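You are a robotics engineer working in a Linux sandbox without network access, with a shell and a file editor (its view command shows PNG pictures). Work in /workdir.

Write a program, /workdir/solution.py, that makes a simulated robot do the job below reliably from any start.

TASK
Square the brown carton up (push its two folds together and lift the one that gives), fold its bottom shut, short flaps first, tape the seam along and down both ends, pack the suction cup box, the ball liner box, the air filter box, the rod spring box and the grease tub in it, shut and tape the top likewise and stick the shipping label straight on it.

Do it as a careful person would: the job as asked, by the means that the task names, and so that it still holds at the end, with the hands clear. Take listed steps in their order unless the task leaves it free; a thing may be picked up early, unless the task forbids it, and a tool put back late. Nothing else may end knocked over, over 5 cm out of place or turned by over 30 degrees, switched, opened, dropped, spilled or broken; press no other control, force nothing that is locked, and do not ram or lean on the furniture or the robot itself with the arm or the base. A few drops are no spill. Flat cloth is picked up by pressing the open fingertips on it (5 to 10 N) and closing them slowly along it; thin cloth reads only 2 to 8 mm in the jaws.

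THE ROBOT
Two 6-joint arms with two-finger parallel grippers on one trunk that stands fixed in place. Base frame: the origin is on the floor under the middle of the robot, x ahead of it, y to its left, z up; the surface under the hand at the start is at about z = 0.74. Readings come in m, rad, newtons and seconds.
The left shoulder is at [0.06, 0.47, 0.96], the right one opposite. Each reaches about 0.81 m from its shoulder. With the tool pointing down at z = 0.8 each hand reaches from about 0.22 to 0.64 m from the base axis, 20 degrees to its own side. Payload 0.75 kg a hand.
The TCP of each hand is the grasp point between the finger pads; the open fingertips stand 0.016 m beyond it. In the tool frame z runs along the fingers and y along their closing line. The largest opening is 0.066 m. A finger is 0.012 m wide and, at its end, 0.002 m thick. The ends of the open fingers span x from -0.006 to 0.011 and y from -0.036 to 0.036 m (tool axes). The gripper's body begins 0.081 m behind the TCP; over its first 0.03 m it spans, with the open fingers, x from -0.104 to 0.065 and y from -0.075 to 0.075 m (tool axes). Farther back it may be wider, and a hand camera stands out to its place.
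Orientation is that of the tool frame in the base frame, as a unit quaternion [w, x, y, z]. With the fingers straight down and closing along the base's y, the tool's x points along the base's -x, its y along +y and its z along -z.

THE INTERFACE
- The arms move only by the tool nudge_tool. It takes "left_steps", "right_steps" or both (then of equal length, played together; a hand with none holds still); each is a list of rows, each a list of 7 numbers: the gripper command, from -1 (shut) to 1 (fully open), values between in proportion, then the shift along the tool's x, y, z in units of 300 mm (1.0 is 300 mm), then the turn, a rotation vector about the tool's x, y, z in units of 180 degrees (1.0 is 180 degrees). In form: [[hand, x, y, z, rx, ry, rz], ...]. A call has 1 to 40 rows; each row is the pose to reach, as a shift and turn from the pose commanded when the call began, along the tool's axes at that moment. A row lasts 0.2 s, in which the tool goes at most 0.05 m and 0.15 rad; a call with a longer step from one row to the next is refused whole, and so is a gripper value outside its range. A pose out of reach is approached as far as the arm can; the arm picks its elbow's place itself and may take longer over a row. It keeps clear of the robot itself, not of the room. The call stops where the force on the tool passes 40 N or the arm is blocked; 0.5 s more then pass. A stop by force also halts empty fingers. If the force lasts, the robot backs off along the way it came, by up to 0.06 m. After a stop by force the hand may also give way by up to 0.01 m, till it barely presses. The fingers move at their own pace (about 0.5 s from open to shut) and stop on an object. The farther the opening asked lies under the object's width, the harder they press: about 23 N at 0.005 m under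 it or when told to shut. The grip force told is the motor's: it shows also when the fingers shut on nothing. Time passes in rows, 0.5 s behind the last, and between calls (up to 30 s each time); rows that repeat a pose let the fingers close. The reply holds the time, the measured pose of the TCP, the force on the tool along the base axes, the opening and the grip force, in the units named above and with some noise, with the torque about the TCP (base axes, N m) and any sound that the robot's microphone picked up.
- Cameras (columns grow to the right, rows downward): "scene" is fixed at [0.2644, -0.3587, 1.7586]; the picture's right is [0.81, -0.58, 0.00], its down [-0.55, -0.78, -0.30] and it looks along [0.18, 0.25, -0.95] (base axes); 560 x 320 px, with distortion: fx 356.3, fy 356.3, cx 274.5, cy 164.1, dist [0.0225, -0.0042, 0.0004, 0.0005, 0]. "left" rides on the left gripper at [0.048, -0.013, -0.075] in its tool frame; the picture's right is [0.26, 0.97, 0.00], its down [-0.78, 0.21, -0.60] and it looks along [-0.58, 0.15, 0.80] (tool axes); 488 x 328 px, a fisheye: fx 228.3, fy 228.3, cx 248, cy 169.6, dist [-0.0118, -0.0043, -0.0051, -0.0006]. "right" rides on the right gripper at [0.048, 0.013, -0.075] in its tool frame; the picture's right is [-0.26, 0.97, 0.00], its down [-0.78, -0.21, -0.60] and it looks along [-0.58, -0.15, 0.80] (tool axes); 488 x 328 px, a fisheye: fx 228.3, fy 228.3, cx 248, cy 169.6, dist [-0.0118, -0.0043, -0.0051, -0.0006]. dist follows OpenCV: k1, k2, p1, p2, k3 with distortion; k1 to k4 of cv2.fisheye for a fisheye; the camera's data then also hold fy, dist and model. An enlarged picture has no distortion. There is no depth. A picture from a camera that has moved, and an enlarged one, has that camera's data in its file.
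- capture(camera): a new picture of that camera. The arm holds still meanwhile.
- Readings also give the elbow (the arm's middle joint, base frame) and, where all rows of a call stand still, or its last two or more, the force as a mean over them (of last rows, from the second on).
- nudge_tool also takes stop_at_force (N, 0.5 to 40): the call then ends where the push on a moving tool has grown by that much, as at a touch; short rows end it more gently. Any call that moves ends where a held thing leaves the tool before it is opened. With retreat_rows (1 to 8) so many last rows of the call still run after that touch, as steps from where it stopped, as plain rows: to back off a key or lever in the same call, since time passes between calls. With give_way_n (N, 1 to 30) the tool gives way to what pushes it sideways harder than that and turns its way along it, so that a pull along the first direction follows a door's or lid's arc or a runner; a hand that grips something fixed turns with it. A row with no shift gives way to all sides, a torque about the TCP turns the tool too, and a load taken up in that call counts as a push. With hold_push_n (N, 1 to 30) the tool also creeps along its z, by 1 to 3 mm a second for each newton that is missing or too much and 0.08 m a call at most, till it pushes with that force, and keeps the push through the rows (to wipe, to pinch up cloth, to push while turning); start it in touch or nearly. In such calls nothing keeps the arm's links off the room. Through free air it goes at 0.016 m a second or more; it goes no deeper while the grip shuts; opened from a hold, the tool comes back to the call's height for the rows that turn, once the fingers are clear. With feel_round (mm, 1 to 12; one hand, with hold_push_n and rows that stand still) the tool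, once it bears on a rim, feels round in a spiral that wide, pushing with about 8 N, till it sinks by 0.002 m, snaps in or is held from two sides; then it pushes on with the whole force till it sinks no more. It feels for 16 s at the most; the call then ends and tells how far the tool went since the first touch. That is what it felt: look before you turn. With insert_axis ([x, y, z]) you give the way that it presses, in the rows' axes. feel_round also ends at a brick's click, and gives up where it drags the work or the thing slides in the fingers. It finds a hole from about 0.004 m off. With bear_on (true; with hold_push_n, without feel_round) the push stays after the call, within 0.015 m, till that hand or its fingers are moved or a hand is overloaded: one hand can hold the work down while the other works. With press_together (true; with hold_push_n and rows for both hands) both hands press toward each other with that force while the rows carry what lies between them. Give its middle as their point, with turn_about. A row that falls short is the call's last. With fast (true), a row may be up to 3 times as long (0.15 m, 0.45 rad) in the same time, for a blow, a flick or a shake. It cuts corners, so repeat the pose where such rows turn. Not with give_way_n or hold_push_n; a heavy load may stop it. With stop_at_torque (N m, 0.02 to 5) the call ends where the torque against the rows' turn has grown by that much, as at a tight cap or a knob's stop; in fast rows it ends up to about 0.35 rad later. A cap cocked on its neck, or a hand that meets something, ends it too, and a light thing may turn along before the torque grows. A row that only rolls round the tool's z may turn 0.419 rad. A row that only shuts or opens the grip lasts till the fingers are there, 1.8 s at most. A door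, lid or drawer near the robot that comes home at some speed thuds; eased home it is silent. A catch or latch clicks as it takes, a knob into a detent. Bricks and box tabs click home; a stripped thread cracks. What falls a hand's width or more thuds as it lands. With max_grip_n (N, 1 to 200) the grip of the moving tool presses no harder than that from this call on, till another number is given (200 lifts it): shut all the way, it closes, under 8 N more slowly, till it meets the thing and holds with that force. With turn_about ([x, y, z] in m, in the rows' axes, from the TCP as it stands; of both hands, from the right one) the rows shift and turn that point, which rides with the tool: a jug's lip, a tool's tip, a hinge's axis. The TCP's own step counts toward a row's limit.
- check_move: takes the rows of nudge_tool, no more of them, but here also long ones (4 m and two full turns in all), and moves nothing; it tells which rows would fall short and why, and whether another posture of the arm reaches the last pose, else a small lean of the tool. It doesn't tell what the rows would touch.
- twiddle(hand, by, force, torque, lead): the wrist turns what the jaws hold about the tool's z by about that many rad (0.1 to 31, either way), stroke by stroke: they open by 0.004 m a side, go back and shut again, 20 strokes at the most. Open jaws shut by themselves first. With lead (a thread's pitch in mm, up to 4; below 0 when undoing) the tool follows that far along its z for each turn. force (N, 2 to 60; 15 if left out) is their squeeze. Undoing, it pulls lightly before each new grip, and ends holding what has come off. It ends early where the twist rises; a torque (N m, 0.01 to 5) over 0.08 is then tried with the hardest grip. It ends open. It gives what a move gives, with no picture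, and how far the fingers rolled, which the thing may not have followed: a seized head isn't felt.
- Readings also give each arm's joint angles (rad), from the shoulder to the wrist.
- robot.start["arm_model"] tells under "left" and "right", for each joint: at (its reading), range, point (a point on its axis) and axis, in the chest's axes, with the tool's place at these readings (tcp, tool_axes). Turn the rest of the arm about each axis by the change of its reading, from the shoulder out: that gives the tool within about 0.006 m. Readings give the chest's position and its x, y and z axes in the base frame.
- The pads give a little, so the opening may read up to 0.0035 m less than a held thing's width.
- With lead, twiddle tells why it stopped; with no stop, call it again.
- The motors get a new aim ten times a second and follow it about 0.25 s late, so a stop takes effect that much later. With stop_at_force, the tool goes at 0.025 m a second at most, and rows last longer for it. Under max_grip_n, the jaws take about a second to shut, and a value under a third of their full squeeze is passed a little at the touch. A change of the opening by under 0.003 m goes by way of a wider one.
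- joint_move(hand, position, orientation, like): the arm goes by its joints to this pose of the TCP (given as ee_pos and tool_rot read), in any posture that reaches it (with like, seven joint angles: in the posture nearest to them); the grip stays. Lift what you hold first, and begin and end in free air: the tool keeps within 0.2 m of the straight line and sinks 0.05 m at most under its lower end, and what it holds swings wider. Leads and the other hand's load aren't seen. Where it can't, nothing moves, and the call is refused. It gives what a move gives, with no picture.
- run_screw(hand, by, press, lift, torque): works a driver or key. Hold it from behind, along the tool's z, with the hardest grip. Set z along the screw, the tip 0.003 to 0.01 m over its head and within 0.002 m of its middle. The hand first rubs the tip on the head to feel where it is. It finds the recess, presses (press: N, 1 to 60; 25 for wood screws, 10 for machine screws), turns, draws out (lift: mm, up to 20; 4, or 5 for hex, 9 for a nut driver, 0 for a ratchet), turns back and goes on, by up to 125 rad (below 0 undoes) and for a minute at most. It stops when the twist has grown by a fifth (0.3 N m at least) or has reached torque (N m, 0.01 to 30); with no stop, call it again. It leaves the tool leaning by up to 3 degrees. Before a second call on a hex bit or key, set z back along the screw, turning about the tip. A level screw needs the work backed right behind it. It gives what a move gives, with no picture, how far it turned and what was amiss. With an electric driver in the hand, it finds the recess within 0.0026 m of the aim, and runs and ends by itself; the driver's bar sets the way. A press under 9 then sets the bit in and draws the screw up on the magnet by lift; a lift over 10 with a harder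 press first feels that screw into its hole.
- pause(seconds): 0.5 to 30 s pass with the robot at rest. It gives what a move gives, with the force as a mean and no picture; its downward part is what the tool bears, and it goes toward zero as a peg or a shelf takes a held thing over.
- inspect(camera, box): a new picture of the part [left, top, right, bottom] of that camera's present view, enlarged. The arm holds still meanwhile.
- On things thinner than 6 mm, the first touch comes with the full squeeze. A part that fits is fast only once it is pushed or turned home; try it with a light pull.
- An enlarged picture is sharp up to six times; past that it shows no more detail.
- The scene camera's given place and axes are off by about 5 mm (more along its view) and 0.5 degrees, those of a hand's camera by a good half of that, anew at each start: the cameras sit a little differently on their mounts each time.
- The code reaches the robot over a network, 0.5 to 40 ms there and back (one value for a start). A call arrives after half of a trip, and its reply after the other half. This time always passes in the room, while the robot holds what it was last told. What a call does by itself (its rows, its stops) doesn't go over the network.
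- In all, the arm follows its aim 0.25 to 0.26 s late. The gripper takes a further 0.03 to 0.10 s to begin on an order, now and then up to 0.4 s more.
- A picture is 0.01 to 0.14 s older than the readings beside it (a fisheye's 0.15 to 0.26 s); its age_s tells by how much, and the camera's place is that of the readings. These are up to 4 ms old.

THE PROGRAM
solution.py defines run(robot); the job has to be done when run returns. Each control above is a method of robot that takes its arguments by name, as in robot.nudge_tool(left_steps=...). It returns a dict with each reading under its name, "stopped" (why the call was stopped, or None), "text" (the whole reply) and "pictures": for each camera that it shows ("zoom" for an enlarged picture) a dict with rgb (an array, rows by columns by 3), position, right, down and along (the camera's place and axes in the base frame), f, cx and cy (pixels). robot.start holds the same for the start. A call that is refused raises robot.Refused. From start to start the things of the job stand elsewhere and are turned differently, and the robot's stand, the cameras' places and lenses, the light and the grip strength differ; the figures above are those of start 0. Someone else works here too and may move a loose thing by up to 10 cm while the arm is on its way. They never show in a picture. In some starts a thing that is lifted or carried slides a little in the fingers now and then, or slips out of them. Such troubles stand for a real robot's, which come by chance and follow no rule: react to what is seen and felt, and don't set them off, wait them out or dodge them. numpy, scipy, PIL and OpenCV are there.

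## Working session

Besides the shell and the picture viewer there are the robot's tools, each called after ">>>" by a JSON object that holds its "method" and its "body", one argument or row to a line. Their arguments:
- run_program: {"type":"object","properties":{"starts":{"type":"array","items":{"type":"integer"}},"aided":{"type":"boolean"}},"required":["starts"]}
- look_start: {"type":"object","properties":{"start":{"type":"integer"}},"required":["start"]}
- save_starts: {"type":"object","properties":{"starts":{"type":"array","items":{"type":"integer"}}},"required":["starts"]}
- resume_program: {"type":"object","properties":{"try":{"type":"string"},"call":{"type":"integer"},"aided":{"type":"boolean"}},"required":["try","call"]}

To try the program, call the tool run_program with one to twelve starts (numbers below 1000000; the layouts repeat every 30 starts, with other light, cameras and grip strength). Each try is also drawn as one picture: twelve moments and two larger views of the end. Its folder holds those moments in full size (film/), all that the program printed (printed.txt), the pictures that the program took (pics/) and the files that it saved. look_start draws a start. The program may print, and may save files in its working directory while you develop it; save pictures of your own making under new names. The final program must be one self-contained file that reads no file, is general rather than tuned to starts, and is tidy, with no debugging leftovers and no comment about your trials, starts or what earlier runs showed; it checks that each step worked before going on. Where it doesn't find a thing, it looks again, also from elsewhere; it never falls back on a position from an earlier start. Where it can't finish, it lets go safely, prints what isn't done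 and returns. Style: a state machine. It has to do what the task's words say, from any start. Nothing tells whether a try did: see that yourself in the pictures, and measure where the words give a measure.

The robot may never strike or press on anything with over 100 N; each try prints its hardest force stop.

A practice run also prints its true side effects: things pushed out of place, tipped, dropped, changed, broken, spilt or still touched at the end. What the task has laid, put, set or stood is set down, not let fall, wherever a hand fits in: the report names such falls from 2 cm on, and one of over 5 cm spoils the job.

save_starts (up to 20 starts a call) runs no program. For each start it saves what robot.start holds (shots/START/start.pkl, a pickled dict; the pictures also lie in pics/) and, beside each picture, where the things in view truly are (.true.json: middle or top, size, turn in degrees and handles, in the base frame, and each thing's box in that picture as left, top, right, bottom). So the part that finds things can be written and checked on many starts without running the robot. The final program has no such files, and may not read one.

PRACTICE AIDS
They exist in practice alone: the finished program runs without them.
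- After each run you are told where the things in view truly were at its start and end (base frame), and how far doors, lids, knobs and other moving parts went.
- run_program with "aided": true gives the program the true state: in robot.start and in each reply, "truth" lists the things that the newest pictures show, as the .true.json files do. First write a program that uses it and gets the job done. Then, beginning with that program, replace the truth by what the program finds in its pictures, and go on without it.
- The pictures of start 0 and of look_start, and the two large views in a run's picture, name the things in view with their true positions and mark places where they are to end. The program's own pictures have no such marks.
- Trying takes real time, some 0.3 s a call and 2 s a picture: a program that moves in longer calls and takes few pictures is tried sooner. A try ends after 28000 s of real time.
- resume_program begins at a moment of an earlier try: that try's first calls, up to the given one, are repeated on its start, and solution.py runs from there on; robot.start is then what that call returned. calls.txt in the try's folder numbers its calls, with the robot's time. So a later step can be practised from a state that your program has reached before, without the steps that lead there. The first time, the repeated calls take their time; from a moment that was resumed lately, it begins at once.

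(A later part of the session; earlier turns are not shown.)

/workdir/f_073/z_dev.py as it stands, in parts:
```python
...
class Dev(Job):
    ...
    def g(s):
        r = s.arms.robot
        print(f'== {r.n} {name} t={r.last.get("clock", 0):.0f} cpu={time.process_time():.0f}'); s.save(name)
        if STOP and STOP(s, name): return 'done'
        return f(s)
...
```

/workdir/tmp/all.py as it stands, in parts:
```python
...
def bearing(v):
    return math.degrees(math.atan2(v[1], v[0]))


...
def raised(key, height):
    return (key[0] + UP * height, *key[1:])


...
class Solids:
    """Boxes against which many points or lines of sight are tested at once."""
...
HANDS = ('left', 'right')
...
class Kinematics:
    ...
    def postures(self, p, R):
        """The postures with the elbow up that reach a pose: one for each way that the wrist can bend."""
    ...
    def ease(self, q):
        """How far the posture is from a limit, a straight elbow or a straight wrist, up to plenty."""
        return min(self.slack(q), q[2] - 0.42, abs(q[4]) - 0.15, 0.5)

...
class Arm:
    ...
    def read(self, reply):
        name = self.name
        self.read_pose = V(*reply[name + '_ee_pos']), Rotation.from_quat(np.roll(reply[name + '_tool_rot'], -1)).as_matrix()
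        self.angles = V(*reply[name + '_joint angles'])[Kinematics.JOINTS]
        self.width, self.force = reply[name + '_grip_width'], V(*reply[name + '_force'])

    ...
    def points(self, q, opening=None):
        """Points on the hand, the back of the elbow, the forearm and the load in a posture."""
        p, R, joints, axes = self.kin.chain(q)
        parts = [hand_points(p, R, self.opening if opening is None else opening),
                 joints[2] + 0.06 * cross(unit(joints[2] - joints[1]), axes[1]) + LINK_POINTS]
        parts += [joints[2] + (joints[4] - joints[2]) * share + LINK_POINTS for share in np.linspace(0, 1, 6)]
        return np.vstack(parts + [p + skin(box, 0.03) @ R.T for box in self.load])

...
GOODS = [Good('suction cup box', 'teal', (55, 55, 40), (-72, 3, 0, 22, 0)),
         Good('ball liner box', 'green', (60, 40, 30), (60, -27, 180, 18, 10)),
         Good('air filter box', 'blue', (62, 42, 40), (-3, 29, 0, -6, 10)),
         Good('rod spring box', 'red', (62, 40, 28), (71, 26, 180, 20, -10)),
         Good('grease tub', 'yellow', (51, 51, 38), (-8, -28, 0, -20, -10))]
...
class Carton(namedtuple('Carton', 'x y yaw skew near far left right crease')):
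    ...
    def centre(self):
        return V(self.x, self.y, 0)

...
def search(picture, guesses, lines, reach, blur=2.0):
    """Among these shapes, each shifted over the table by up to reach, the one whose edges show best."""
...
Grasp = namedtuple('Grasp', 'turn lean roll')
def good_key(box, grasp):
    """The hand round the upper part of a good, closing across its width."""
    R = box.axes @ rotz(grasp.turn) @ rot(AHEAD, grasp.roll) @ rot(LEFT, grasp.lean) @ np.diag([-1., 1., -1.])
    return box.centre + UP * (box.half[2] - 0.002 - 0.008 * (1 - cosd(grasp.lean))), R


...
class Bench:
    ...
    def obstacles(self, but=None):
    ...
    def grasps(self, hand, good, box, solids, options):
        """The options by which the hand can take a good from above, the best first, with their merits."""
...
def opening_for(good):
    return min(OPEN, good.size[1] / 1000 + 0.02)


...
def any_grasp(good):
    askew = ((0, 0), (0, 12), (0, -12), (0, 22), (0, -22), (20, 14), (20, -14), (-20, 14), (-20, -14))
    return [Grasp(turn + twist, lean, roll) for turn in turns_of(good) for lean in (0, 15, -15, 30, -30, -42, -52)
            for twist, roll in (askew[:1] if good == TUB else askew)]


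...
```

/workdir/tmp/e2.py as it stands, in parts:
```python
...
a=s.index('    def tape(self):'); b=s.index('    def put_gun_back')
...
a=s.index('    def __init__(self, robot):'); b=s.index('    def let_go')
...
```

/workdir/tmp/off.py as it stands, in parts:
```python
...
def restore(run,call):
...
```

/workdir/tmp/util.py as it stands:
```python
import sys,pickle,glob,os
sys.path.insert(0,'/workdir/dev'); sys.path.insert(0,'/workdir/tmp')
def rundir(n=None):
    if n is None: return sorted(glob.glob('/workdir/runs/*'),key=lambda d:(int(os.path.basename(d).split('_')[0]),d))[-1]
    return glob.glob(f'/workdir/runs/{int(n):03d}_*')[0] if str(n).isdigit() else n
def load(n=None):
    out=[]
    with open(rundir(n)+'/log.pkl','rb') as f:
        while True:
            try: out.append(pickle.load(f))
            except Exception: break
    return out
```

```bash
cd /workdir; for s in 40 47; do d=runs/073_start$s; echo "## $d"; n=$(grep -n "held thing left" $d/out.txt | head -1 | cut -d: -f1); sed -n "$((n-12)),$((n+42))p" $d/out.txt | grep -v "^TRUE" | cut -c1-170; done
```

```text
## runs/073_start40
  WAY (0, 55)
  214 m R (364 -249 1025) lag(1 1 1) F(4 4 2) w66 >> C(383 -154 916)145 bt-2
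== 214 take_gun t=309 cpu=21
  215 s R (331 -459 1066) lag(0 1 2) F(3 1 3) w66 
  216 SEE tape gun (598 -440 772) yaw 4.1 q 0.00 cpu 0.3
  218 s R (524 -470 854) lag(-1 1 -0) F(-6 0 -0) w66 
  219 m R (527 -470 800) lag(1 1 2) F(1 2 1) w55 
  220 HAND tape gun (2 -6)
  221 m R (524 -470 797) lag(-1 1 -2) F(-1 2 1) w55 >> C(385 -156 922)145
  222 m R (526 -474 753) lag(-1 1 -1) F(1 2 2) w55 
  223 m R (526 -474 753) lag(-1 1 -1) F(1 1 3) w55 
  224 m R (526 -475 752) lag(-1 -0 -1) F(0 0 4) w22 
  STOP stopped in row 14 (right hand): the held thing left the tool; the commanded pose is now the measured one
  226 m R (644 -458 911) lag(-0 1 -0) F(2 0 0) w0 >> GUN(616 -481 769)16/0 bb87 fb86
take_gun: stopped in row 14 (right hand): the held thing left the tool; the commanded pose is now the measured one
  227 m R (645 -458 916) lag(0 0 5) F(4 0 -2) w12 
  227 m R (645 -458 916) lag(0 0 5) F(4 0 -2) w12 
letting go: the right hand cannot reach [ 0.634 -0.463  1.026]
  229 s R (331 -460 1065) lag(0 -0 2) F(4 0 2) w12 >> C(386 -156 821)145 bb85 fb84
== 229 take_gun t=332 cpu=21
  230 SEE tape gun (654 -454 772) yaw 15.0 q 0.00 cpu 0.2
take_gun: the work is out of the right hand's reach
== 230 take_gun t=332 cpu=22
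  231 SEE tape gun (655 -454 772) yaw 14.9 q 0.00 cpu 0.2
take_gun: the work is out of the right hand's reach
  232 m L (337 -119 934) lag(-2 -8 31) F(-1 2 4) w66 
  233 m L (315 -101 1021) lag(-5 -3 26) F(0 0 -3) w66 >> C(382 -148 821)147 bb53 fb53
  234 s L (331 359 1036) lag(1 -1 2) F(4 -2 2) w66 >> C(382 -148 922)147 TEAL(435 412 750)-91/0
Not done: the job stopped at "take_gun", at the carton's bottom with 0 goods packed.
== 234 end t=338 cpu=22
## runs/073_start47
  643 m L (378 -107 847) lag(2 -3 21) F(-4 4 15) w66 
  WAY (0, 55)
  644 m R (405 -242 949) lag(-0 -0 1) F(5 3 0) w66 >> LINE(401 -90 762)-124/0
== 644 take_gun t=1101 cpu=68
  645 SEE tape gun (595 -452 772) yaw 9.7 q 0.00 cpu 0.1
  647 s R (526 -491 855) lag(0 -1 1) F(-0 -1 2) w66 
  648 m R (526 -493 800) lag(0 -2 1) F(0 0 2) w55 
  649 HAND tape gun (4 -2)
  650 m R (526 -492 799) lag(0 -2 1) F(-1 -2 3) w55 
  651 m R (529 -492 755) lag(-0 -0 1) F(1 0 2) w55 
  652 m R (525 -491 751) lag(-4 1 -2) F(-4 1 2) w55 
  653 m R (525 -491 751) lag(-4 1 -2) F(-4 1 1) w22 
  STOP stopped in row 11 (right hand): the held thing left the tool; the commanded pose is now the measured one
  655 m R (584 -480 861) lag(-0 0 -0) F(8 -0 -1) w0 >> GUN(574 -485 769)18/0
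take_gun: stopped in row 11 (right hand): the held thing left the tool; the commanded pose is now the measured one
  656 m R (586 -481 873) lag(1 -0 11) F(2 -0 -3) w12 
  657 m R (578 -483 975) lag(-1 -1 14) F(0 -1 -3) w12 
  659 s R (331 -461 1066) lag(0 -1 2) F(4 0 3) w12 
== 659 take_gun t=1122 cpu=69
  660 s R (201 -470 1065) lag(0 0 2) F(2 2 2) w12 
  661 SEE tape gun (605 -462 772) yaw 17.8 q 0.00 cpu 0.2
  663 s R (540 -509 854) lag(-1 1 0) F(-7 -0 0) w12 
  664 m R (542 -511 799) lag(0 -1 0) F(0 0 2) w55 
  665 HAND tape gun (4 -2)
  666 m R (540 -508 797) lag(-1 1 -2) F(-2 0 1) w55 
  667 m R (543 -510 754) lag(-1 0 0) F(0 1 2) w55 
  668 m R (543 -509 752) lag(-1 1 -1) F(-2 1 2) w55 
  669 m R (543 -511 751) lag(-1 -0 -2) F(-2 0 3) w22 
  671 m R (655 -474 906) lag(-4 -2 -6) F(-14 -1 -4) w22 >> GUN(677 -438 895)34/40
  672 m R (658 -473 1018) lag(2 -0 -14) F(1 0 -7) w22 >> GUN(682 -437 1012)30/32
== 673 tape t=1142 cpu=69
  675 m R (375 -294 988) lag(0 -1 -6) F(3 4 -7) w22 >> GUN(405 -328 992)-19/90
  676 m R (375 -295 988) lag(-1 -1 -7) F(4 5 -6) w22 
  SEAT Seat(droop=49.25, along=-0.19425, across=-0.011) {'name': 'red tape gun', 'centre': [0.404, -0.328, 0.992], 'size': [0.307, 0.125, 0.058], 'yaw': -19.0, 'tilt': 90
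  678 SEE carton (436 -145) yaw 146 skew 4 flaps [90. 90. 90. 90.] ERR (6 0) -0.7 true lt90 lw88 ft90 bt90 lb90 bw92 fb90 q 0.38 cpu 0.7
  WAY (0, 55)
  679 m R (566 -207 1071) lag(-0 1 -10) F(-7 -3 -6) w22 >> GUN(575 -238 1040)-38/89
  680 m R (568 -208 1073) lag(2 1 -8) F(-2 -2 -7) w22 
  681 m R (600 -231 987) lag(-1 -0 1) F(-8 -2 -5) w22 >> GUN(602 -258 951)-103/90
  682 m R (568 -201 986) lag(-8 14 -0) F(11 2 -5) w22 rip >> C(415 -139 748)146 CUP(474 -182 767)147/0 FILT(399 -175 764)-125/0 GREA(437 -117 763)0/0 GUN(572 -228 951)-46
  683 m R (546 -181 1029) lag(-14 23 -1) F(10 3 -2) w22 >> C(407 -135 748)147 CUP(467 -178 767)147/0 FILT(392 -171 764)-124/0 GREA(429 -113 762)0/0 GUN(553 -210 995)-32/9
  684 m R (529 -186 1030) lag(-0 -3 -6) F(7 4 -2) w22 >> GUN(537 -219 999)-38/89
  685 m R (470 -148 1030) lag(3 -6 -5) F(7 4 -2) w22 >> C(366 -109 843)145 CUP(422 -149 767)146/0 FILT(347 -142 764)-126/0 GREA(384 -82 763)0/0 GUN(479 -182 1001)-38/88 L
  686 m L (401 17 929) lag(-0 -6 22) F(4 -7 -1) w66 
  688 s L (464 -102 929) lag(-0 1 1) F(-7 7 1) w66 
  689 m L (466 -103 872) lag(2 -0 4) F(2 -1 2) w0 
  690 m L (470 -108 850) lag(6 -4 26) F(-4 4 12) w0 
  692 m R (266 -11 1008) lag(0 -2 -0) F(1 -6 -1) w22 rip rip rip rip rip rip >> GUN(284 -53 995)-34/90
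  693 m R (183 49 941) lag(1 1 9) F(1 -7 0) w22 rip >> GUN(202 5 950)-33/91
  694 m R (224 22 939) lag(5 -1 7) F(-1 6 -3) w22 rip rip >> GUN(242 -21 948)-34/90
  695 m R (226 25 911) lag(7 2 17) F(0 0 7) w24 rip >> GUN(244 -17 927)-34/87
  696 m R (205 31 1038) lag(-4 1 -2) F(1 2 -7) w22 rip >> GUN(225 -16 1033)-35/89
  697 m R (407 -105 1150) lag(-3 -2 4) F(-3 -5 -7) w22 snap >> GUN(419 -145 1123)-35/89
  698 m L (465 -102 918) lag(1 1 -5) F(-0 0 -4) w0 
  ROLL rrrrrrrrrrrrs
```

```bash
cd /workdir; cat f/z_dev.py | sed -n 1,163p | cut -c1-200 | grep -n "def \|STATES" ; cat dev/x2.py; cat tmp/ck.py
```

```text
10:    def __init__(s, robot):
13:    def changes(s):
28:    def __getattr__(s, name):
29:        def call(**k):
40:def quiet(limit=2100):
43:    def bark(): print('WATCHDOG'); os._exit(1)
45:def enc(x):
51:def dec(x):
58:def mm(v): return '(' + ' '.join(f'{1000 * a:.0f}' for a in v) + ')'
59:def true_carton(T):
71:    def note(s, what, hands, n):
73:    def move(s, speed=0.12, turn=0.6, hold=0, **ways):
77:    def call(s, hands, control, **k):
80:    def swing(s, hand, posture, step=1.5):
86:    def __init__(s, robot, ck):
100:    def save(s, state):
104:    def seek(s, name, *a, **k):
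123:    def find_goods(s):
126:    def learn(s, *a):
129:    def correction(s, name, place, shift):
131:    def put_gun_back(s):
133:    def taping_way(s, *a):
135:    def shift(s, good, hand, grasp, goal):
137:    def measure_seat(s):
140:def tape_contrast(v): print('  TAPE', (100 * v).round().astype(int)); return v
142:def refine(*a, **k):
144:def staged(name, f):
145:    def g(s):
151:def run(robot):
153:    for nm in [n for n, f in vars(Job).items() if n in STATES]: setattr(Dev, nm, staged(nm, getattr(Dev, nm)))
163:STATES = 'survey show_fingers touch_table make_room slide_flat square_up stand_up fold_short fold_left fold_right hold_flaps take_gun tape check_tape bring_round lay_on_side set_upright spread pack ga
Dev.TRIES = 3
LIMIT = 2150
"""ck.py RUN_START CALL [python lines] -> builds solution.py to resume"""
import sys,glob,base64,os
d=glob.glob(f'/workdir/runs/{sys.argv[1]}')[0]
open('/workdir/dev/ck.py','w').write(f"CK = {base64.b64encode(open(f'{d}/ck_{sys.argv[2]}.bin','rb').read())!r}\n"+'\n'.join(sys.argv[3:])+'\n')
os.system('/workdir/dev/b.sh dev/ck.py')
```

```bash
cd /workdir; cat > tmp/k2.py <<'E'
import re,glob,math,sys
for d in sorted(glob.glob('runs/07[23]_start*')):
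    lines=open(d+'/out.txt').read().split('\n')
    C=None;i=0
    while i<len(lines):
        l=lines[i]
        m=re.search(r'>> .*?C\((-?\d+) (-?\d+) -?\d+\)(-?\d+)',l)
        if m: C=tuple(map(int,m.groups()))
        if 'SEAT' in l:
            ac=float(re.search(r'across=([-0-9.e]+)',l).group(1))
            j=i+1
            while j<len(lines) and 'SEE carton' not in lines[j]: j+=1
            if j>=len(lines): break
            m=re.search(r'SEE carton \((-?\d+) (-?\d+)\) yaw (\d+)',lines[j]); ex,ey,yaw=map(int,m.groups())
            t=(math.cos(math.radians(yaw)),math.sin(math.radians(yaw)))
            rows=[];k=j+1;roll=''
            while k<len(lines) and not lines[k].startswith('=='):
                l=lines[k]
                m=re.search(r'>> .*?C\((-?\d+) (-?\d+) -?\d+\)(-?\d+)',l)
                if m: C=tuple(map(int,m.groups()))
                m=re.search(r' m R \((-?\d+) (-?\d+) (-?\d+)\) lag\((-?\d+) (-?\d+) (-?\d+)\)',l)
                if m: 
                    v=list(map(int,m.groups())); rows.append((v[3]*t[0]+v[4]*t[1],(C[0]-ex)*t[0]+(C[1]-ey)*t[1],l.count('rip'),v[2]))
                elif ' m L' in l and rows: rows.append(None)
                if 'ROLL' in l: roll=l.split()[-1]
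                k+=1
            if None in rows:
                n=rows.index(None); r=[x for x in rows[n:] if x]
                print(d[5:].ljust(12),f'{1000*ac:4.0f}',' '.join(f'[{a:3.0f} c{c:3.0f} r{p}]' for a,c,p,z in rows[n-5:n]),'|',' '.join(f'[{a:3.0f} c{c:3.0f} r{p}]' for a,c,p,z in r[:4]),roll)
            i=k-1
        i+=1
E
python3 tmp/k2.py
```

```text
072_start0     -8 [ -1 c -1 r0] [  6 c -1 r1] [ 13 c -1 r3] [ -5 c -1 r0] [ -4 c -1 r3] | [  2 c -3 r8] [ -2 c -3 r0] [  9 c -6 r1] [  8 c -6 r2] 18
072_start0     -6 [ -1 c -2 r0] [  7 c -2 r1] [ 12 c -2 r1] [ -2 c -2 r0] [ -3 c -2 r1] | [ -1 c -2 r6] [ -2 c -2 r0] [  6 c -2 r1] [  4 c -2 r2] 13
072_start1     -8 [  1 c  3 r0] [  6 c  3 r1] [ 11 c  3 r3] [ -2 c  3 r0] [ -2 c  3 r3] | [  3 c  2 r8] [  0 c  2 r0] [ 10 c  0 r1] [  8 c  0 r2] 18
072_start1     -9 [  2 c  3 r0] [  7 c  3 r1] [ 11 c  3 r3] [  0 c  3 r0] [ -3 c  3 r3] | [  4 c  3 r7] [  1 c  3 r0] [ 10 c  3 r0] [  8 c  3 r3] 17
072_start11    -9 [ -1 c  3 r0] [  8 c  3 r0] [ 13 c  3 r0] [ -6 c  3 r1] [ -3 c  3 r2] | [ -1 c  3 r8] [  0 c  3 r0] [ 11 c  3 r1] [  8 c  3 r2] 14
072_start11    -7 [ -1 c  1 r0] [ 10 c  1 r1] [ 10 c  1 r2] [ -3 c  1 r1] [ -4 c  1 r3] | [  4 c  1 r8] [  0 c  1 r0] [  8 c  1 r0] [  6 c  1 r1] 16
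072_start16    -8 [ -2 c  6 r0] [  3 c  6 r0] [  5 c  6 r2] [ -5 c  6 r1] [ -5 c  6 r3] | [ -4 c  4 r7] [ -3 c  4 r0] [  9 c  1 r1] [  8 c  1 r2] 16
072_start16    -7 [ -1 c  6 r0] [  7 c  4 r1] [  8 c  4 r2] [ -3 c  4 r1] [ -4 c  4 r3] | [ -1 c  4 r8] [  1 c  4 r0] [ 14 c  4 r1] [ 11 c  4 r3] 18
072_start19    -8 [ -1 c  4 r0] [  7 c  4 r1] [ 12 c  4 r3] [ -4 c  4 r0] [ -4 c  4 r3] | [ -1 c  3 r8] [ -1 c  3 r0] [ 10 c  1 r1] [  9 c  1 r2] 18
072_start19   -10 [ -1 c  3 r0] [  8 c  3 r1] [  8 c  3 r2] [ -3 c  3 r1] [ -5 c  3 r3] | [ -3 c  3 r7] [  1 c  3 r0] [ 11 c  3 r1] [  9 c  3 r3] 17
072_start20   -10 [ -3 c  4 r0] [  4 c  4 r0] [  9 c  4 r4] [-10 c  4 r0] [ -5 c  4 r1] | [ -4 c  3 r7] [ -2 c  3 r0] [  7 c -9 r1] [  6 c -9 r2] 16
072_start20    -9 [ -3 c  2 r0] [  7 c  2 r1] [ 13 c  1 r3] [ -1 c  1 r0] [ -4 c  1 r3] | [  2 c  1 r8] [  1 c  1 r0] [  8 c  1 r1] [  8 c  1 r1] 17
072_start23    -5 [  1 c -3 r0] [  4 c -3 r1] [  8 c -3 r3] [ -3 c -3 r0] [ -2 c -3 r2] | [ -3 c -3 r8] [ -2 c -3 r0] [  9 c-10 r1] [  7 c-10 r2] 17
072_start23    -6 [ -2 c -5 r0] [  3 c -5 r1] [  6 c -5 r3] [ -3 c -5 r0] [ -3 c -5 r3] | [  4 c -5 r8] [  3 c -5 r0] [ 10 c -5 r1] [ 10 c -5 r2] 18
072_start5     -6 [ -1 c  0 r0] [  5 c  0 r0] [  5 c  0 r3] [ -6 c  0 r1] [ -5 c  0 r1] | [ -4 c -0 r8] [ -2 c -0 r0] [  8 c -8 r1] [  7 c -8 r2] 17
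072_start6     -5 [ -3 c  4 r0] [  4 c  4 r0] [  3 c  4 r2] [-10 c  4 r1] [ -4 c  4 r1] | [ -0 c  3 r8] [  0 c  3 r0] [ 11 c -1 r1] [ 10 c -1 r2] 15
072_start7     -9 [ -1 c 32 r0] [ 23 c 32 r0] [ 22 c 32 r0] [ -3 c 32 r0] [ -4 c 32 r1] | [ -2 c 30 r8] [  3 c 30 r0] [  8 c -8 r1] [  7 c -8 r2] 12
072_start8    -10 [ -1 c  6 r0] [  8 c  6 r0] [ 10 c  6 r2] [ -5 c  6 r1] [ -3 c  6 r3] | [ -2 c  5 r6] [ -2 c  5 r0] [  9 c  2 r1] [  7 c  2 r2] 15
073_start21   -10 [  4 c -1 r0] [  6 c -1 r0] [  7 c -1 r3] [  1 c -1 r1] [ -1 c -1 r3] | [  6 c -1 r8] [  2 c -1 r0] [ 10 c -1 r1] [  9 c -3 r2] rrrrrrrrrrrrrrrrrrs
073_start21    -5 [  1 c -1 r0] [  5 c -1 r1] [ 10 c -1 r3] [ -3 c -1 r0] [ -2 c -1 r2] | [  3 c -1 r7] [  1 c -1 r0] [  9 c -1 r1] [  9 c -1 r2] rrrrrrrrrrrrrrrrs
073_start22    -9 [  1 c  3 r0] [  7 c  3 r0] [  7 c  3 r3] [ -6 c  3 r1] [ -2 c  3 r1] | [ -1 c  3 r1] [  1 c  3 r0] [  9 c -5 r1] [  8 c -5 r2] rrrrsrsrsrrrs
073_start22    -8 [  0 c  1 r0] [  7 c  1 r0] [  7 c  1 r3] [ -2 c  1 r1] [ -2 c  1 r3] | [ -1 c  1 r8] [  0 c  1 r0] [ 10 c -2 r1] [  9 c -4 r2] rrrrrrrrrrrrrrrrrrs
073_start22    -9 [  1 c  0 r0] [  5 c  0 r0] [ 10 c  0 r0] [ -2 c  0 r0] [  1 c  0 r0] | [  1 c  0 r0] [  0 c  0 r0] [  8 c -6 r0] [  6 c -6 r0] ROLL
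073_start25    -9 [  0 c  5 r0] [  4 c  5 r1] [  9 c  5 r3] [ -3 c  5 r0] [ -2 c  5 r3] | [  5 c  4 r6] [  1 c  4 r0] [  9 c  2 r1] [  9 c  2 r2] rrrrrrrrrrrrrrrrs
073_start26    -9 [ -1 c -4 r0] [  9 c -4 r1] [ 15 c -4 r2] [ -1 c -4 r1] [  1 c -4 r3] | [  4 c -5 r8] [  2 c -5 r0] [ 10 c -5 r1] [  9 c -5 r2] rrrrrrrrrrrrrrrrrrs
073_start26     6 [  3 c -2 r0] [ 13 c -2 r0] [ 23 c -2 r0] [  3 c -2 r0] [  1 c -2 r0] | [  6 c  0 r0] [  4 c  0 r0] [  8 c  0 r0] [  6 c  0 r0] ROLL
073_start26    -4 [ -1 c -2 r0] [ 11 c -2 r1] [ 16 c -2 r1] [ -1 c -2 r1] [ -2 c -2 r2] | [  3 c -2 r7] [  1 c -2 r0] [  6 c -2 r0] [  5 c -2 r0] rrrrrrrrrrrrrs
073_start28   -10 [  1 c  3 r0] [  6 c  3 r1] [ 11 c  3 r3] [ -1 c  3 r0] [ -1 c  3 r3] | [  5 c  4 r7] [  1 c  4 r0] [ 11 c  1 r1] [  9 c  1 r2] rrrrrrrrrrrrrrrrrs
073_start28    -9 [ -0 c  3 r0] [  7 c  3 r1] [ 19 c  3 r2] [  1 c  3 r0] [ -1 c  3 r3] | [  6 c  3 r7] [  4 c  3 r0] [ 11 c  3 r1] [ 10 c  3 r2] rrrrrrrrrrrrrrrrs
073_start29    -9 [ -2 c -1 r0] [  5 c -1 r0] [  7 c -1 r3] [ -9 c -1 r1] [ -4 c -1 r3] | [ -1 c -1 r8] [  1 c -1 r0] [ 11 c-13 r1] [ 10 c-13 r2] rrrrrrrrrrrrrrrrrrs
073_start29    -9 [ -3 c -2 r0] [  5 c -2 r1] [ 10 c -2 r3] [ -4 c -2 r0] [ -5 c -2 r2] | [ -2 c -2 r8] [  0 c -2 r0] [ 12 c -2 r1] [ 11 c -2 r2] rrrrrrrrrrrrrrrrrs
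073_start39    -8 [ -0 c -5 r0] [  8 c -5 r1] [ 11 c -5 r3] [ -2 c -5 r0] [ -3 c -5 r3] | [  5 c -7 r8] [  1 c -7 r0] [  8 c -7 r1] [  8 c -7 r2] rrrrrrrrrrrrrrrrrrs
073_start39    -9 [  0 c -6 r0] [  9 c -6 r1] [ 15 c -6 r2] [ -1 c -6 r0] [ -4 c -6 r3] | [  2 c -6 r8] [  2 c -6 r0] [  9 c -6 r0] [  8 c -6 r1] rrrrrrrrrrrrrrrs
073_start47   -12 [ -1 c  5 r0] [  5 c  5 r1] [ 12 c  5 r3] [ -5 c  5 r0] [ -5 c  5 r2] | [ -3 c  4 r8] [ -2 c  4 r0] [ 11 c  1 r1] [  9 c -2 r2] rrrrrrrrrrrrrrrrrs
073_start47   -10 [ -3 c  5 r0] [  5 c  5 r1] [ 10 c  5 r2] [ -3 c  5 r0] [ -5 c  5 r3] | [ -2 c  5 r8] [ -2 c  5 r0] [ 10 c  5 r1] [ 19 c  2 r0] rrrrrrrrrrrrrrrs
073_start47   -11 [  1 c  6 r0] [ 14 c 21 r1] [ 24 c 30 r0] [ -2 c 30 r0] [ -6 c 78 r0] | [ -1 c 78 r6] [ -0 c 78 r1] [ -5 c 78 r2] [ -5 c 78 r1] rrrrrrrrrrrrs
```

```bash
cd /workdir; for s in 22 25; do d=runs/073_start$s; echo "## $d"; grep "SHIFT\|SEE goods\|^== .* pack\|^pack\|SEE .* box\|SEE grease\|SEE label" $d/out.txt | cut -c1-170 | tail -32; done; cat > tmp/k3.py <<'E'
import sys; sys.path.insert(0,'/workdir/tmp')
from off import *
ims=[]
for run in ('073_start22','073_start25'):
    call=max(int(os.path.basename(f)[3:-4]) for f in glob.glob(f'runs/{run}/ck_*.bin'))
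    J,L=restore(run,call)
    for k in range(1,len(L)):
        if L[k] and L[k][2].get('pictures',{}).get('zoom'): last=k
    print(run,call,last,J.near,J.left,J.carton,J.label.centre,{g.tint:(b.centre.round(3),round(bearing(b.axes[:,0]))) for g,b in J.goods.items()})
    ims.append(cv2.imread(sorted(glob.glob(f'runs/{run}/film/*.png'))[-1]))
print(ims[0].shape); cv2.imwrite('tmp/a.png',np.hstack([cv2.resize(i,None,fx=600/i.shape[1],fy=600/i.shape[1]) for i in ims]))
E
python3 tmp/k3.py
```

```text
## runs/073_start22
  4 SEE goods teal(340 82)E(-2 -1) green(345 176)E(-2 -1) blue(448 205)E(-3 -1) red(585 -17)E(-0 1) yellow(460 100)E(-1 -0)
  5 SEE label (622 111 815) yaw 10 ERR (-2 2 0) 0 tilt 0 q 0.00 cpu 0.1
  75 SEE goods teal(343 86)E(1 3) green(348 180)E(1 3) blue(451 209)E(-0 3) red(586 -12)E(1 6) yellow(462 104)E(1 4)
  104 SEE goods teal(348 87)E(6 4) green(349 181)E(2 4) blue(452 209)E(1 3) red(588 -12)E(3 6) yellow(463 104)E(2 4)
  SHIFT suction cup box left Grasp(turn=270, lean=0, roll=0) (548 240 760)
  123 SEE goods green(349 181)E(2 4) blue(452 210)E(1 4) red(588 -12)E(3 6) yellow(463 104)E(2 4) teal(552 231)E(1 4)
  132 SEE goods green(349 181)E(2 4) blue(453 210)E(2 4) red(588 -12)E(3 6) yellow(463 104)E(2 4) teal(552 231)E(1 4)
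== 498 pack t=909 cpu=68
  500 SEE suction cup box (552 231 760) yaw 90 ERR (1 4 0) 0 tilt 0 q 0.00 cpu 0.2
  SHIFT suction cup box left Grasp(turn=180, lean=0, roll=0) (348 64 760)
  518 SEE suction cup box (347 61 760) yaw 30 ERR (3 4 0) 0 tilt 0 q 0.00 cpu 0.1
== 536 pack t=964 cpu=71
  537 SEE ball liner box (349 180 755) yaw 78 ERR (2 3 0) 0 tilt 0 q 0.00 cpu 0.1
  SHIFT ball liner box left Grasp(turn=180, lean=0, roll=0) (348 64 755)
  553 SEE ball liner box (350 61 755) yaw 30 ERR (4 5 0) 0 tilt 0 q 0.00 cpu 0.1
== 572 pack t=1022 cpu=74
  573 SEE air filter box (452 209 760) yaw 32 ERR (1 3 0) 1 tilt 0 q 0.00 cpu 0.1
  SHIFT air filter box left Grasp(turn=180, lean=0, roll=0) (328 42 760)
  593 SEE air filter box (328 48 760) yaw 90 ERR (3 9 0) 0 tilt 0 q 0.00 cpu 0.1
== 611 pack t=1081 cpu=77
  612 SEE rod spring box (588 -13 754) yaw -2 ERR (3 5 0) 0 tilt 0 q 0.00 cpu 0.1
pack: there is no way to bring the rod spring box over
== 615 pack t=1087 cpu=77
  616 SEE rod spring box (588 -13 754) yaw -2 ERR (3 5 0) 0 tilt 0 q 0.00 cpu 0.1
pack: there is no way to bring the rod spring box over
== 616 pack t=1087 cpu=78
  617 SEE rod spring box (588 -13 754) yaw -2 ERR (3 5 0) 0 tilt 0 q 0.00 cpu 0.1
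pack: there is no way to bring the rod spring box over
## runs/073_start25
  4 SEE goods teal(426 122)E(6 3) green(527 119)E(5 2) blue(356 12)E(7 4) red(317 160)E(7 3) yellow(561 8)E(5 2)
  5 SEE label (644 91 815) yaw -0 ERR (4 1 0) -0 tilt 0 q 0.00 cpu 0.1
  83 SEE goods teal(424 119)E(4 -0) green(525 116)E(3 -1) blue(354 9)E(5 1) red(314 157)E(4 -0) yellow(559 5)E(3 -1)
  107 SEE goods teal(424 119)E(4 0) green(526 116)E(4 -1) blue(353 8)E(4 -0) red(315 157)E(5 0) yellow(560 5)E(4 -1)
  SHIFT air filter box left Grasp(turn=180, lean=0, roll=0) (393 190 760)
  126 SEE goods teal(424 119)E(4 0) green(526 116)E(4 -1) red(315 157)E(5 0) yellow(560 5)E(4 -1) blue(396 191)E(5 -0)
  SHIFT grease tub right Grasp(turn=30, lean=-42, roll=0) (673 -250 759)
  143 SEE goods teal(425 120)E(5 1) green(527 116)E(5 -1) red(315 158)E(5 1) blue(397 192)E(6 1) yellow(672 -251)E(4 -0)
  152 SEE goods teal(425 120)E(5 1) green(527 116)E(5 -1) red(315 158)E(5 1) blue(396 191)E(5 0) yellow(672 -251)E(4 -0)
== 359 pack t=582 cpu=36
  361 SEE suction cup box (424 119 760) yaw 15 ERR (4 -0 0) -0 tilt 0 q 0.00 cpu 0.2
  SHIFT suction cup box left Grasp(turn=90, lean=0, roll=0) (353 58 760)
  381 SEE suction cup box (353 60 760) yaw 30 ERR (3 1 0) -0 tilt 0 q 0.00 cpu 0.1
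== 399 pack t=645 cpu=39
  400 SEE ball liner box (526 116 755) yaw 130 ERR (4 -1 0) -0 tilt 0 q 0.00 cpu 0.1
  SHIFT ball liner box left Grasp(turn=180, lean=-15, roll=0) (353 36 755)
pack: the ball liner box has been moved
== 410 pack t=661 cpu=40
  411 SEE ball liner box (576 52 755) yaw 129 ERR (4 -1 0) 0 tilt 0 q 0.00 cpu 0.1
pack: there is no way to bring the ball liner box over
== 411 pack t=661 cpu=41
  412 SEE ball liner box (576 52 755) yaw 129 ERR (4 -1 0) 0 tilt 0 q 0.00 cpu 0.1
pack: there is no way to bring the ball liner box over
073_start22 616 618 0.27000000000000013 0.28499999999999986 Carton(x=0.40880000000000016, y=-0.15739999999999987, yaw=126.08000000000001, skew=1.9133333333333333, near=0.0, far=0.0, left=-63.0, right=-63.0, crease=0.846) [0.622 0.111 0.815] {'red': (array([ 0.588, -0.013,  0.754]), -2), 'yellow': (array([0.463, 0.104, 0.759]), 0)}
073_start25 411 413 0.27500000000000013 0.23499999999999982 Carton(x=0.4072000000000001, y=-0.15639999999999987, yaw=127.2, skew=1.1199999999999999, near=0.0, far=0.0, left=-63.0, right=-63.0, crease=0.846) [0.644 0.091 0.815] {'green': (array([0.576, 0.052, 0.755]), 129), 'red': (array([0.315, 0.158, 0.754]), 154), 'blue': (array([0.396, 0.191, 0.76 ]), 62), 'yellow': (array([ 0.672, -0.251,  0.759]), 0)}
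(400, 640, 3)
```

View /workdir/tmp/a.png

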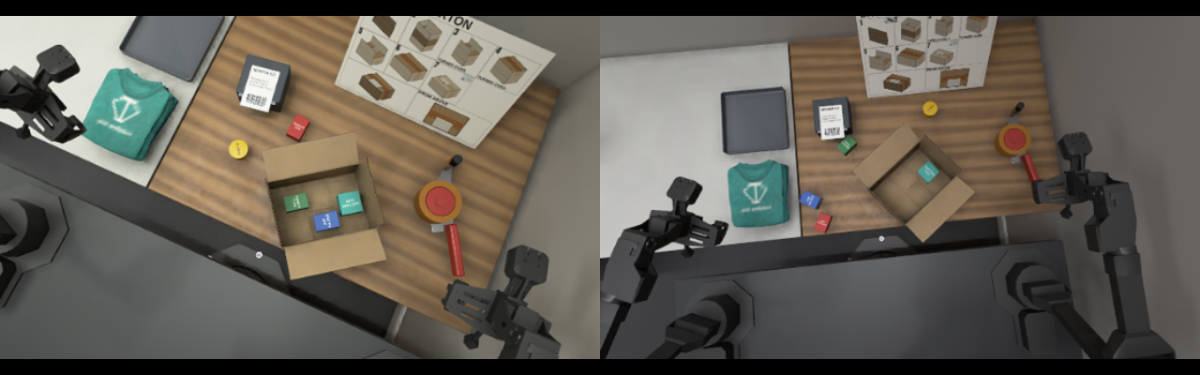

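```bash
cd /workdir; cat > tmp/k4.py <<'E'
import sys; sys.path.insert(0,'/workdir/tmp')
from off import *
for run,gi in (('073_start22',3),('073_start25',1)):
    call=max(int(os.path.basename(f)[3:-4]) for f in glob.glob(f'runs/{run}/ck_*.bin'))
    J,L=restore(run,call); good=GOODS[gi]; box=J.goods[good]; solids=Solids(J.obstacles(but=good))
    for hand in HANDS:
        arm=J.arms[hand]; out=[]
        for turn,lean,tw,roll in itertools.product((0,180),(0,15,-15,30,-30,42,-42,-52,52,-62,62),(0,20,-20),(0,12,-12,22,-22,32,-32)):
            g=Grasp(turn+tw,lean,roll); key=good_key(box,g)
            low,high=(max(arm.kin.postures(*raised(key,up)),key=lambda q:q[4],default=None) for up in (0,0.07))
            if low is None or high is None or min(low[4],high[4])<0: continue
            gap=min(solids.gap(arm.points(q,opening_for(good))) for q in (low,(low+high)/2,high))
            out.append((round(gap*1000),round(min(arm.kin.ease(low),arm.kin.ease(high)),2),round(min(low[2],high[2]),2),tuple(g)))
        print(run,hand,len(out),[tuple(float(x) if not isinstance(x,tuple) else x for x in o) for o in sorted(out,reverse=True)[:10]])
        print('  grasps',J.grasps(hand,good,box,solids,any_grasp(good)))
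E
python3 tmp/k4.py
```

```text
073_start22 left 16 [(-2.0, 0.02, 0.94, (-20, -52, -12)), (-3.0, -0.06, 1.0, (-20, -52, -22)), (-4.0, 0.02, 0.91, (180, 42, 32)), (-5.0, 0.0, 1.02, (-20, -62, -12)), (-6.0, -0.08, 1.04, (-20, -52, -32)), (-7.0, 0.02, 0.91, (0, -42, -32)), (-8.0, 0.01, 1.06, (-20, -62, -22)), (-9.0, 0.01, 0.85, (-20, -42, -22)), (-10.0, 0.01, 0.85, (160, 42, 22)), (-11.0, 0.02, 0.91, (-20, -42, -32))]
  grasps []
073_start22 right 37 [(-2.0, 0.06, 0.92, (20, -42, 12)), (-2.0, 0.03, 0.96, (20, -52, 0)), (-3.0, 0.08, 1.01, (20, -42, 22)), (-3.0, 0.03, 0.9, (0, -42, 22)), (-3.0, 0.0, 0.75, (20, -30, 22)), (-3.0, 0.0, 0.75, (0, -30, 22)), (-4.0, 0.02, 0.83, (160, 30, -32)), (-4.0, 0.01, 0.95, (0, -52, 22)), (-6.0, 0.07, 0.93, (0, -30, 32)), (-6.0, 0.02, 0.84, (20, -30, 32))]
  grasps []
073_start25 left 136 [(1.0, 0.12, 0.92, (200, -30, 0)), (1.0, 0.07, 1.21, (200, -42, -12)), (1.0, -0.1, 1.34, (200, -52, -12)), (0.0, 0.14, 1.18, (200, -42, 0)), (0.0, 0.13, 1.22, (20, 42, 22)), (0.0, 0.13, 0.96, (200, -30, -12)), (0.0, 0.08, 0.92, (20, 30, 0)), (0.0, 0.08, 0.85, (200, -30, 12)), (-1.0, 0.16, 1.28, (200, -52, 12)), (-1.0, 0.13, 1.22, (200, -42, -22))]
  grasps []
073_start25 right 0 []
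  grasps []
```

```bash
cd /workdir; for f in runs/06[3-9]_*/out.txt runs/07*/out.txt; do grep -A3 "STOP.*held thing left" $f | grep -v "STOP\|^--\|^pack\|^make_room\|^take_gun\|^tape" | head -2 | cut -c1-150 | sed "s|^|$(echo $f | cut -d/ -f2) |"; done; echo; grep -c "has been moved" runs/07[0-3]*/out.txt | grep -v ":0" | tr '\n' ' '; echo; grep -h "has been moved\|is not in the" runs/07[0-3]*/out.txt | sort | uniq -c
```

```text
071_start14   127 m L (458 50 827) lag(-0 -0 0) F(-2 1 1) w0 >> FILT(464 46 760)101/0
071_start14   128 m L (460 47 832) lag(2 -2 5) F(-0 1 -3) w12 
072_start16   405 m L (346 57 769) lag(0 -0 0) F(0 -1 0) w0 
072_start16   406 m L (346 56 774) lag(1 -1 5) F(1 -1 -3) w12 
073_start40   226 m R (644 -458 911) lag(-0 1 -0) F(2 0 0) w0 >> GUN(616 -481 769)16/0 bb87 fb86
073_start40   227 m R (645 -458 916) lag(0 0 5) F(4 0 -2) w12 
073_start47   655 m R (584 -480 861) lag(-0 0 -0) F(8 -0 -1) w0 >> GUN(574 -485 769)18/0
073_start47   656 m R (586 -481 873) lag(1 -0 11) F(2 -0 -3) w12 

runs/070_start17/out.txt:1 runs/070_start8/out.txt:2 runs/071_start23/out.txt:1 runs/072_start0/out.txt:1 runs/072_start11/out.txt:1 runs/072_start19/out.txt:1 runs/072_start8/out.txt:1 runs/073_start21/out.txt:1 runs/073_start25/out.txt:1 runs/073_start26/out.txt:1 runs/073_start39/out.txt:2 
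      1 make_room: the rod spring box is not in the left hand
      3 pack: the air filter box has been moved
      1 pack: the air filter box is not in the right hand
      2 pack: the ball liner box has been moved
      2 pack: the grease tub has been moved
      2 pack: the rod spring box has been moved
      1 pack: the rod spring box is not in the left hand
      4 take_gun: the tape gun has been moved
```

```bash
cd /workdir; cat f/a_geometry.py | sed -n 1,141p; cat tmp/fake.py | head -90
```

```text
"""Square up a flat carton, fold and tape its bottom, pack it, shut and tape its top, and label it.

Lengths are in metres and angles in degrees (joint angles in radians), all in the robot's base frame.
A pose is (position, axes). A key is a pose, then perhaps a grip opening, then perhaps a force to push with there.
"""
import itertools
import math
from collections import Counter, namedtuple

import cv2
import numpy as np
from scipy.optimize import least_squares
from scipy.spatial.transform import Rotation


class Trouble(Exception):
    """A step could not be carried out as planned."""


# ---------------------------------------------------------------- geometry

def V(*values):
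    return np.array(values, float)


AHEAD, LEFT, UP = np.eye(3)
FLAT = V(1, 1, 0)
TABLE = 0.74


def norm(v):
    return math.sqrt(v @ v)


def unit(v):
    return v / norm(v)


def cosd(angle):
    return math.cos(math.radians(angle))


def sind(angle):
    return math.sin(math.radians(angle))


def cross(a, b):
    return V(a[1] * b[2] - a[2] * b[1], a[2] * b[0] - a[0] * b[2], a[0] * b[1] - a[1] * b[0])


def rmat(vector):
    return cv2.Rodrigues(np.asarray(vector, float))[0]


def rvec(R):
    return Rotation.from_matrix(R).as_rotvec()


def rot(axis, angle):
    return rmat(unit(axis) * math.radians(angle))


def rotz(angle):
    return rot(UP, angle)


def heading(angle):
    return V(cosd(angle), sind(angle), 0)


def bearing(v):
    return math.degrees(math.atan2(v[1], v[0]))


def wrap(angle, period=360):
    return (angle + period / 2) % period - period / 2


def frame(z, x):
    """Axes with the given z, and with x as near to the given direction as it can be."""
    y = unit(cross(z, x))
    return np.column_stack([cross(y, unit(z)), y, unit(z)])


def leaning(toward, angle, x):
    """Axes of a tool that points down while its body leans toward a level direction."""
    return frame(-UP * cosd(angle) - unit(toward) * sind(angle), x)


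def raised(key, height):
    return (key[0] + UP * height, *key[1:])


Box = namedtuple('Box', 'centre axes half')
CORNERS = np.array(list(itertools.product((-1., 1.), repeat=3)))


def block(x, y, z, scale=1.0):
    """A box that spans these ranges."""
    ends = np.array([x, y, z], float) * scale
    return Box(ends.mean(1), np.eye(3), np.abs(ends[:, 1] - ends[:, 0]) / 2)


def placed(boxes, p, R):
    return [Box(p + R @ b.centre, R @ b.axes, b.half) for b in boxes]


def corners(box):
    return box.centre + (CORNERS * box.half) @ box.axes.T


def skin(box, step):
    """Points all over the faces of a box."""
    grid = np.stack(np.meshgrid(*[np.linspace(-h, h, int(2 * h / step) + 2) for h in box.half], indexing='ij'), -1)
    outer = np.ones(grid.shape[:3], bool)
    outer[1:-1, 1:-1, 1:-1] = False
    return box.centre + grid[outer] @ box.axes.T


class Solids:
    """Boxes against which many points or lines of sight are tested at once."""

    def __init__(self, boxes):
        self.centre, self.axes, self.half = (np.array(part) for part in zip(*boxes))

    def gap(self, points):
        """The least distance from the points to any box; below zero inside one."""
        middle = points.mean(0)
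        spread = np.linalg.norm(points - middle, axis=1).max()
        rough = (np.abs((middle - self.centre)[:, None] @ self.axes)[:, 0] - self.half).max(1)
        near = rough <= max(rough.min(), spread + 0.05)
        out = np.abs((points - self.centre[near, None]) @ self.axes[near]) - self.half[near, None]
        return float((np.linalg.norm(np.maximum(out, 0), axis=2) + np.minimum(out.max(2), 0)).min())

    def hide(self, points, eye, margin=0.0):
        """For each point, whether a box stands between it and the eye."""
        start = (points - self.centre[:, None]) @ self.axes
        way = (eye - points) @ self.axes + 1e-12
        reach = np.sign(way) * (self.half + margin)[:, None]
        enter, leave = ((-reach - start) / way).max(2), ((reach - start) / way).min(2)
        return ((leave > np.maximum(enter, 0)) & (enter < 1)).any(0)
"""kinematic dry run with a perfect robot and perfect eyes: python3 tmp/fake.py START.."""
import sys,os
os.environ['OMP_NUM_THREADS']=os.environ['OPENBLAS_NUM_THREADS']='1'
from lib import *
import traceback
cv2.setNumThreads(1)
LAY=pickle.load(open('/workdir/tmp/LAY.pkl','rb'))
VERB=os.environ.get('V')
class Fake:
    class Refused(Exception): pass
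    def __init__(s,n):
        s.start=pickle.load(open(f'/workdir/shots/{n}/start.pkl','rb')); s.r=dict(s.start,stopped=None,text='heard: '+', '.join(['rip']*4)); s.a={h:Arm(h,s.start) for h in HANDS}; s.t=0; s.worst={}
    def set(s,h,p,R,like=None):
        a=s.a[h]; a.told=(p,R); q=a.kin.nearest(p,R,a.angles if like is None else like)
        if q is None: s.note('unreach',h,-0.001); return
        q=q+SAG*a.kin.torques(q,s.job.arms[h].push); a.angles=q; p,R=a.kin.pose(q); p=p.copy(); p[2]+=max(0,0.74-(p+R@TIP)[2])
        s.r=dict(s.r); s.r[h+'_ee_pos']=p.tolist(); s.r[h+'_tool_rot']=np.roll(Rotation.from_matrix(R).as_quat(),1).tolist(); s.r[h+'_joint angles']=np.insert(q,2,0).tolist()
    def note(s,what,h,g):
        k=(s.job.state+('T' if s.job.face=='top' else ''),what,h[0]); s.worst[k]=min(s.worst.get(k,1),g)
    def watch(s,h):
        J=s.job; arm=J.arms[h]; q=s.a[h].angles; P=arm.points(q,max(arm.opening,0.05) if J.state in("pack","make_room") else None); o=OTHER[h]
        for nm,B in (('room',[b for b in J.room if b is not J.room[1]]),('arm',J.arms[o].boxes(s.a[o].angles)),('goods',list(J.goods.values())),('gun',placed(GUN_BOXES,*J.gun) if J.gun and J.state not in('take_gun','tape') else []),('feeder',placed([FEEDER],*J.label[:2]) if J.label else [])):
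            if B and (g:=Solids(B).gap(P))<0.004 and not(nm=='goods' and J.state in('pack','make_room') and g>-0.008): s.note(nm,h,g)
        if arm.load and P[:,2].min()<TABLE+0.002 and J.state=='tape' and arm.goal[0][1]>-0.35: s.note('table',h,P[:,2].min()-TABLE)
        if abs(q[4])<0.12: s.note('singular',h,abs(q[4])/100)
    def joint_move(s,hand,position,orientation,like):
        s.set(hand,np.array(position),Rotation.from_quat(np.roll(orientation,-1)).as_matrix(),np.delete(like,2)); s.t+=2; return s.r
    def nudge_tool(s,**k):
        told={h:s.a[h].told for h in HANDS}; k.pop('max_grip_n',0); n=max(len(v) for v in k.values()); s.t+=0.2*n+0.5
        for h,rows in k.items():
            d=np.diff(np.vstack([np.zeros(7),rows]),axis=0)
            if np.linalg.norm(d[:,1:4],axis=1).max()*0.3>0.05 or np.linalg.norm(d[:,4:],axis=1).max()*np.pi>0.15: s.note("longrow",h,0); print("LONG",s.job.state,h,len(rows),(np.linalg.norm(d[:,1:4],axis=1)*300).round(),(np.linalg.norm(d[:,4:],axis=1)*np.pi).round(2))
        for i in range(n):
            for h in HANDS:
                if h+'_steps' in k:
                    r=np.array(k[h+'_steps'][i]); p0,R0=told[h]; s.set(h,p0+R0@r[1:4]*0.3,R0@rmat(r[4:]*np.pi)); s.r[h+'_grip_width']=(r[0]+1)/2*OPEN
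                    if i%3==2 or i==n-1: s.watch(h)
        return s.r
    def inspect(s,**k): s.t+=0.5; return {'pictures':{'zoom':s.start['pictures']['scene']}}
class Dry(Job):
    TRIES=1
    def shown(s,*a,**k): return s.view
    def seek(s,name,fit,boxes,free=HANDS,allowed=0.03):
        s.look(outline_of(boxes),0.03,free,allowed)
        if name=='flat carton': return s.tube or Tube(*s.L['flat'])
        if name=='opened carton': return s.tube
        if name=='carton': return s.carton
        if name=='tape gun': return s.gun or s.L['gun']
        if name=='label' and s.state=='press_label': return Box(s.carton.at()+s.carton.across*0.03,rotz(s.carton.yaw),LABEL_HALF)
        if name=='label': x,y,w=s.L['label']; return Box(V(x,y,LABEL_Z),rotz(w),LABEL_HALF)
        g=[g for g in GOODS if g.name==name][0]; return s.goods.get(g) or good_box(g,*s.L['goods'][name])
    def learn(s,*a): return 0
    def view_from(s,h): return None
    def correction(s,*a): return np.zeros(3)
    def play(s,strokes): super().play([k._replace(check=None) for k in strokes])
    def check_held(s,*a): pass
    def check_gun(s): pass
    def let_go(s,hands): pass
    def square_up(s):
        try: return super().square_up()
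        except Trouble as e:
            if "give" not in str(e): raise
            s.play(raising_walls(s.tube)); s.tube=opened(s.tube); return "stand_up"
    def shift(s,good,hand,grasp,goal):
        s.log.append(f'{good.tint}:{hand[0]}{grasp.lean}/{grasp.roll}'); super().shift(good,hand,grasp,goal)
    def taping_way(s,*a):
        w=super().taping_way(*a); s.log.append(f'way{w}'); return w
    def lay_label(s):
        s.log.append(f'lab{s.label_grip}'); return super().lay_label()
    def slide_flat(s):
        if s.flat_goal!=s.tube: s.log.append(f'slide{np.round((s.flat_goal.middle-s.tube.middle)[:2]*100).astype(int)}{s.flat_goal.yaw-s.tube.yaw:.0f}')
        return super().slide_flat()
STATES=['survey','show_fingers','touch_table','make_room','slide_flat','square_up','stand_up','fold_short','fold_left','fold_right','hold_flaps','press_label','take_gun','tape','check_tape','bring_round','lay_on_side','set_upright','spread','pack','gather','take_label','lay_label']
def timed(name,f):
    def g(s):
        s.state=name; t=time.time()
        try: return f(s)
        finally: s.cpu[name]=s.cpu.get(name,0)+time.time()-t
    return g
for nm in STATES:
    if hasattr(Dry,nm): setattr(Dry,nm,timed(nm,getattr(Dry,nm)))
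import lib
lib.fit_good=lambda *a:None
lib.fit_seat=lambda *a:DROOPED
lib.gun_shift=lambda *a:None
lib.fit_label=lambda *a:None
lib.taped=lambda *a:True
def dry(n,state='survey'):
    L=LAY[n]; room=[Box(*b) for b in (LAY[4] if n in (12,14) else L)['room']]; left={7:0.28}.get(n,L['left'])
    if n==7: room[:4]=[Box(*b) for b in LAY[6]['room'][:4]]
```

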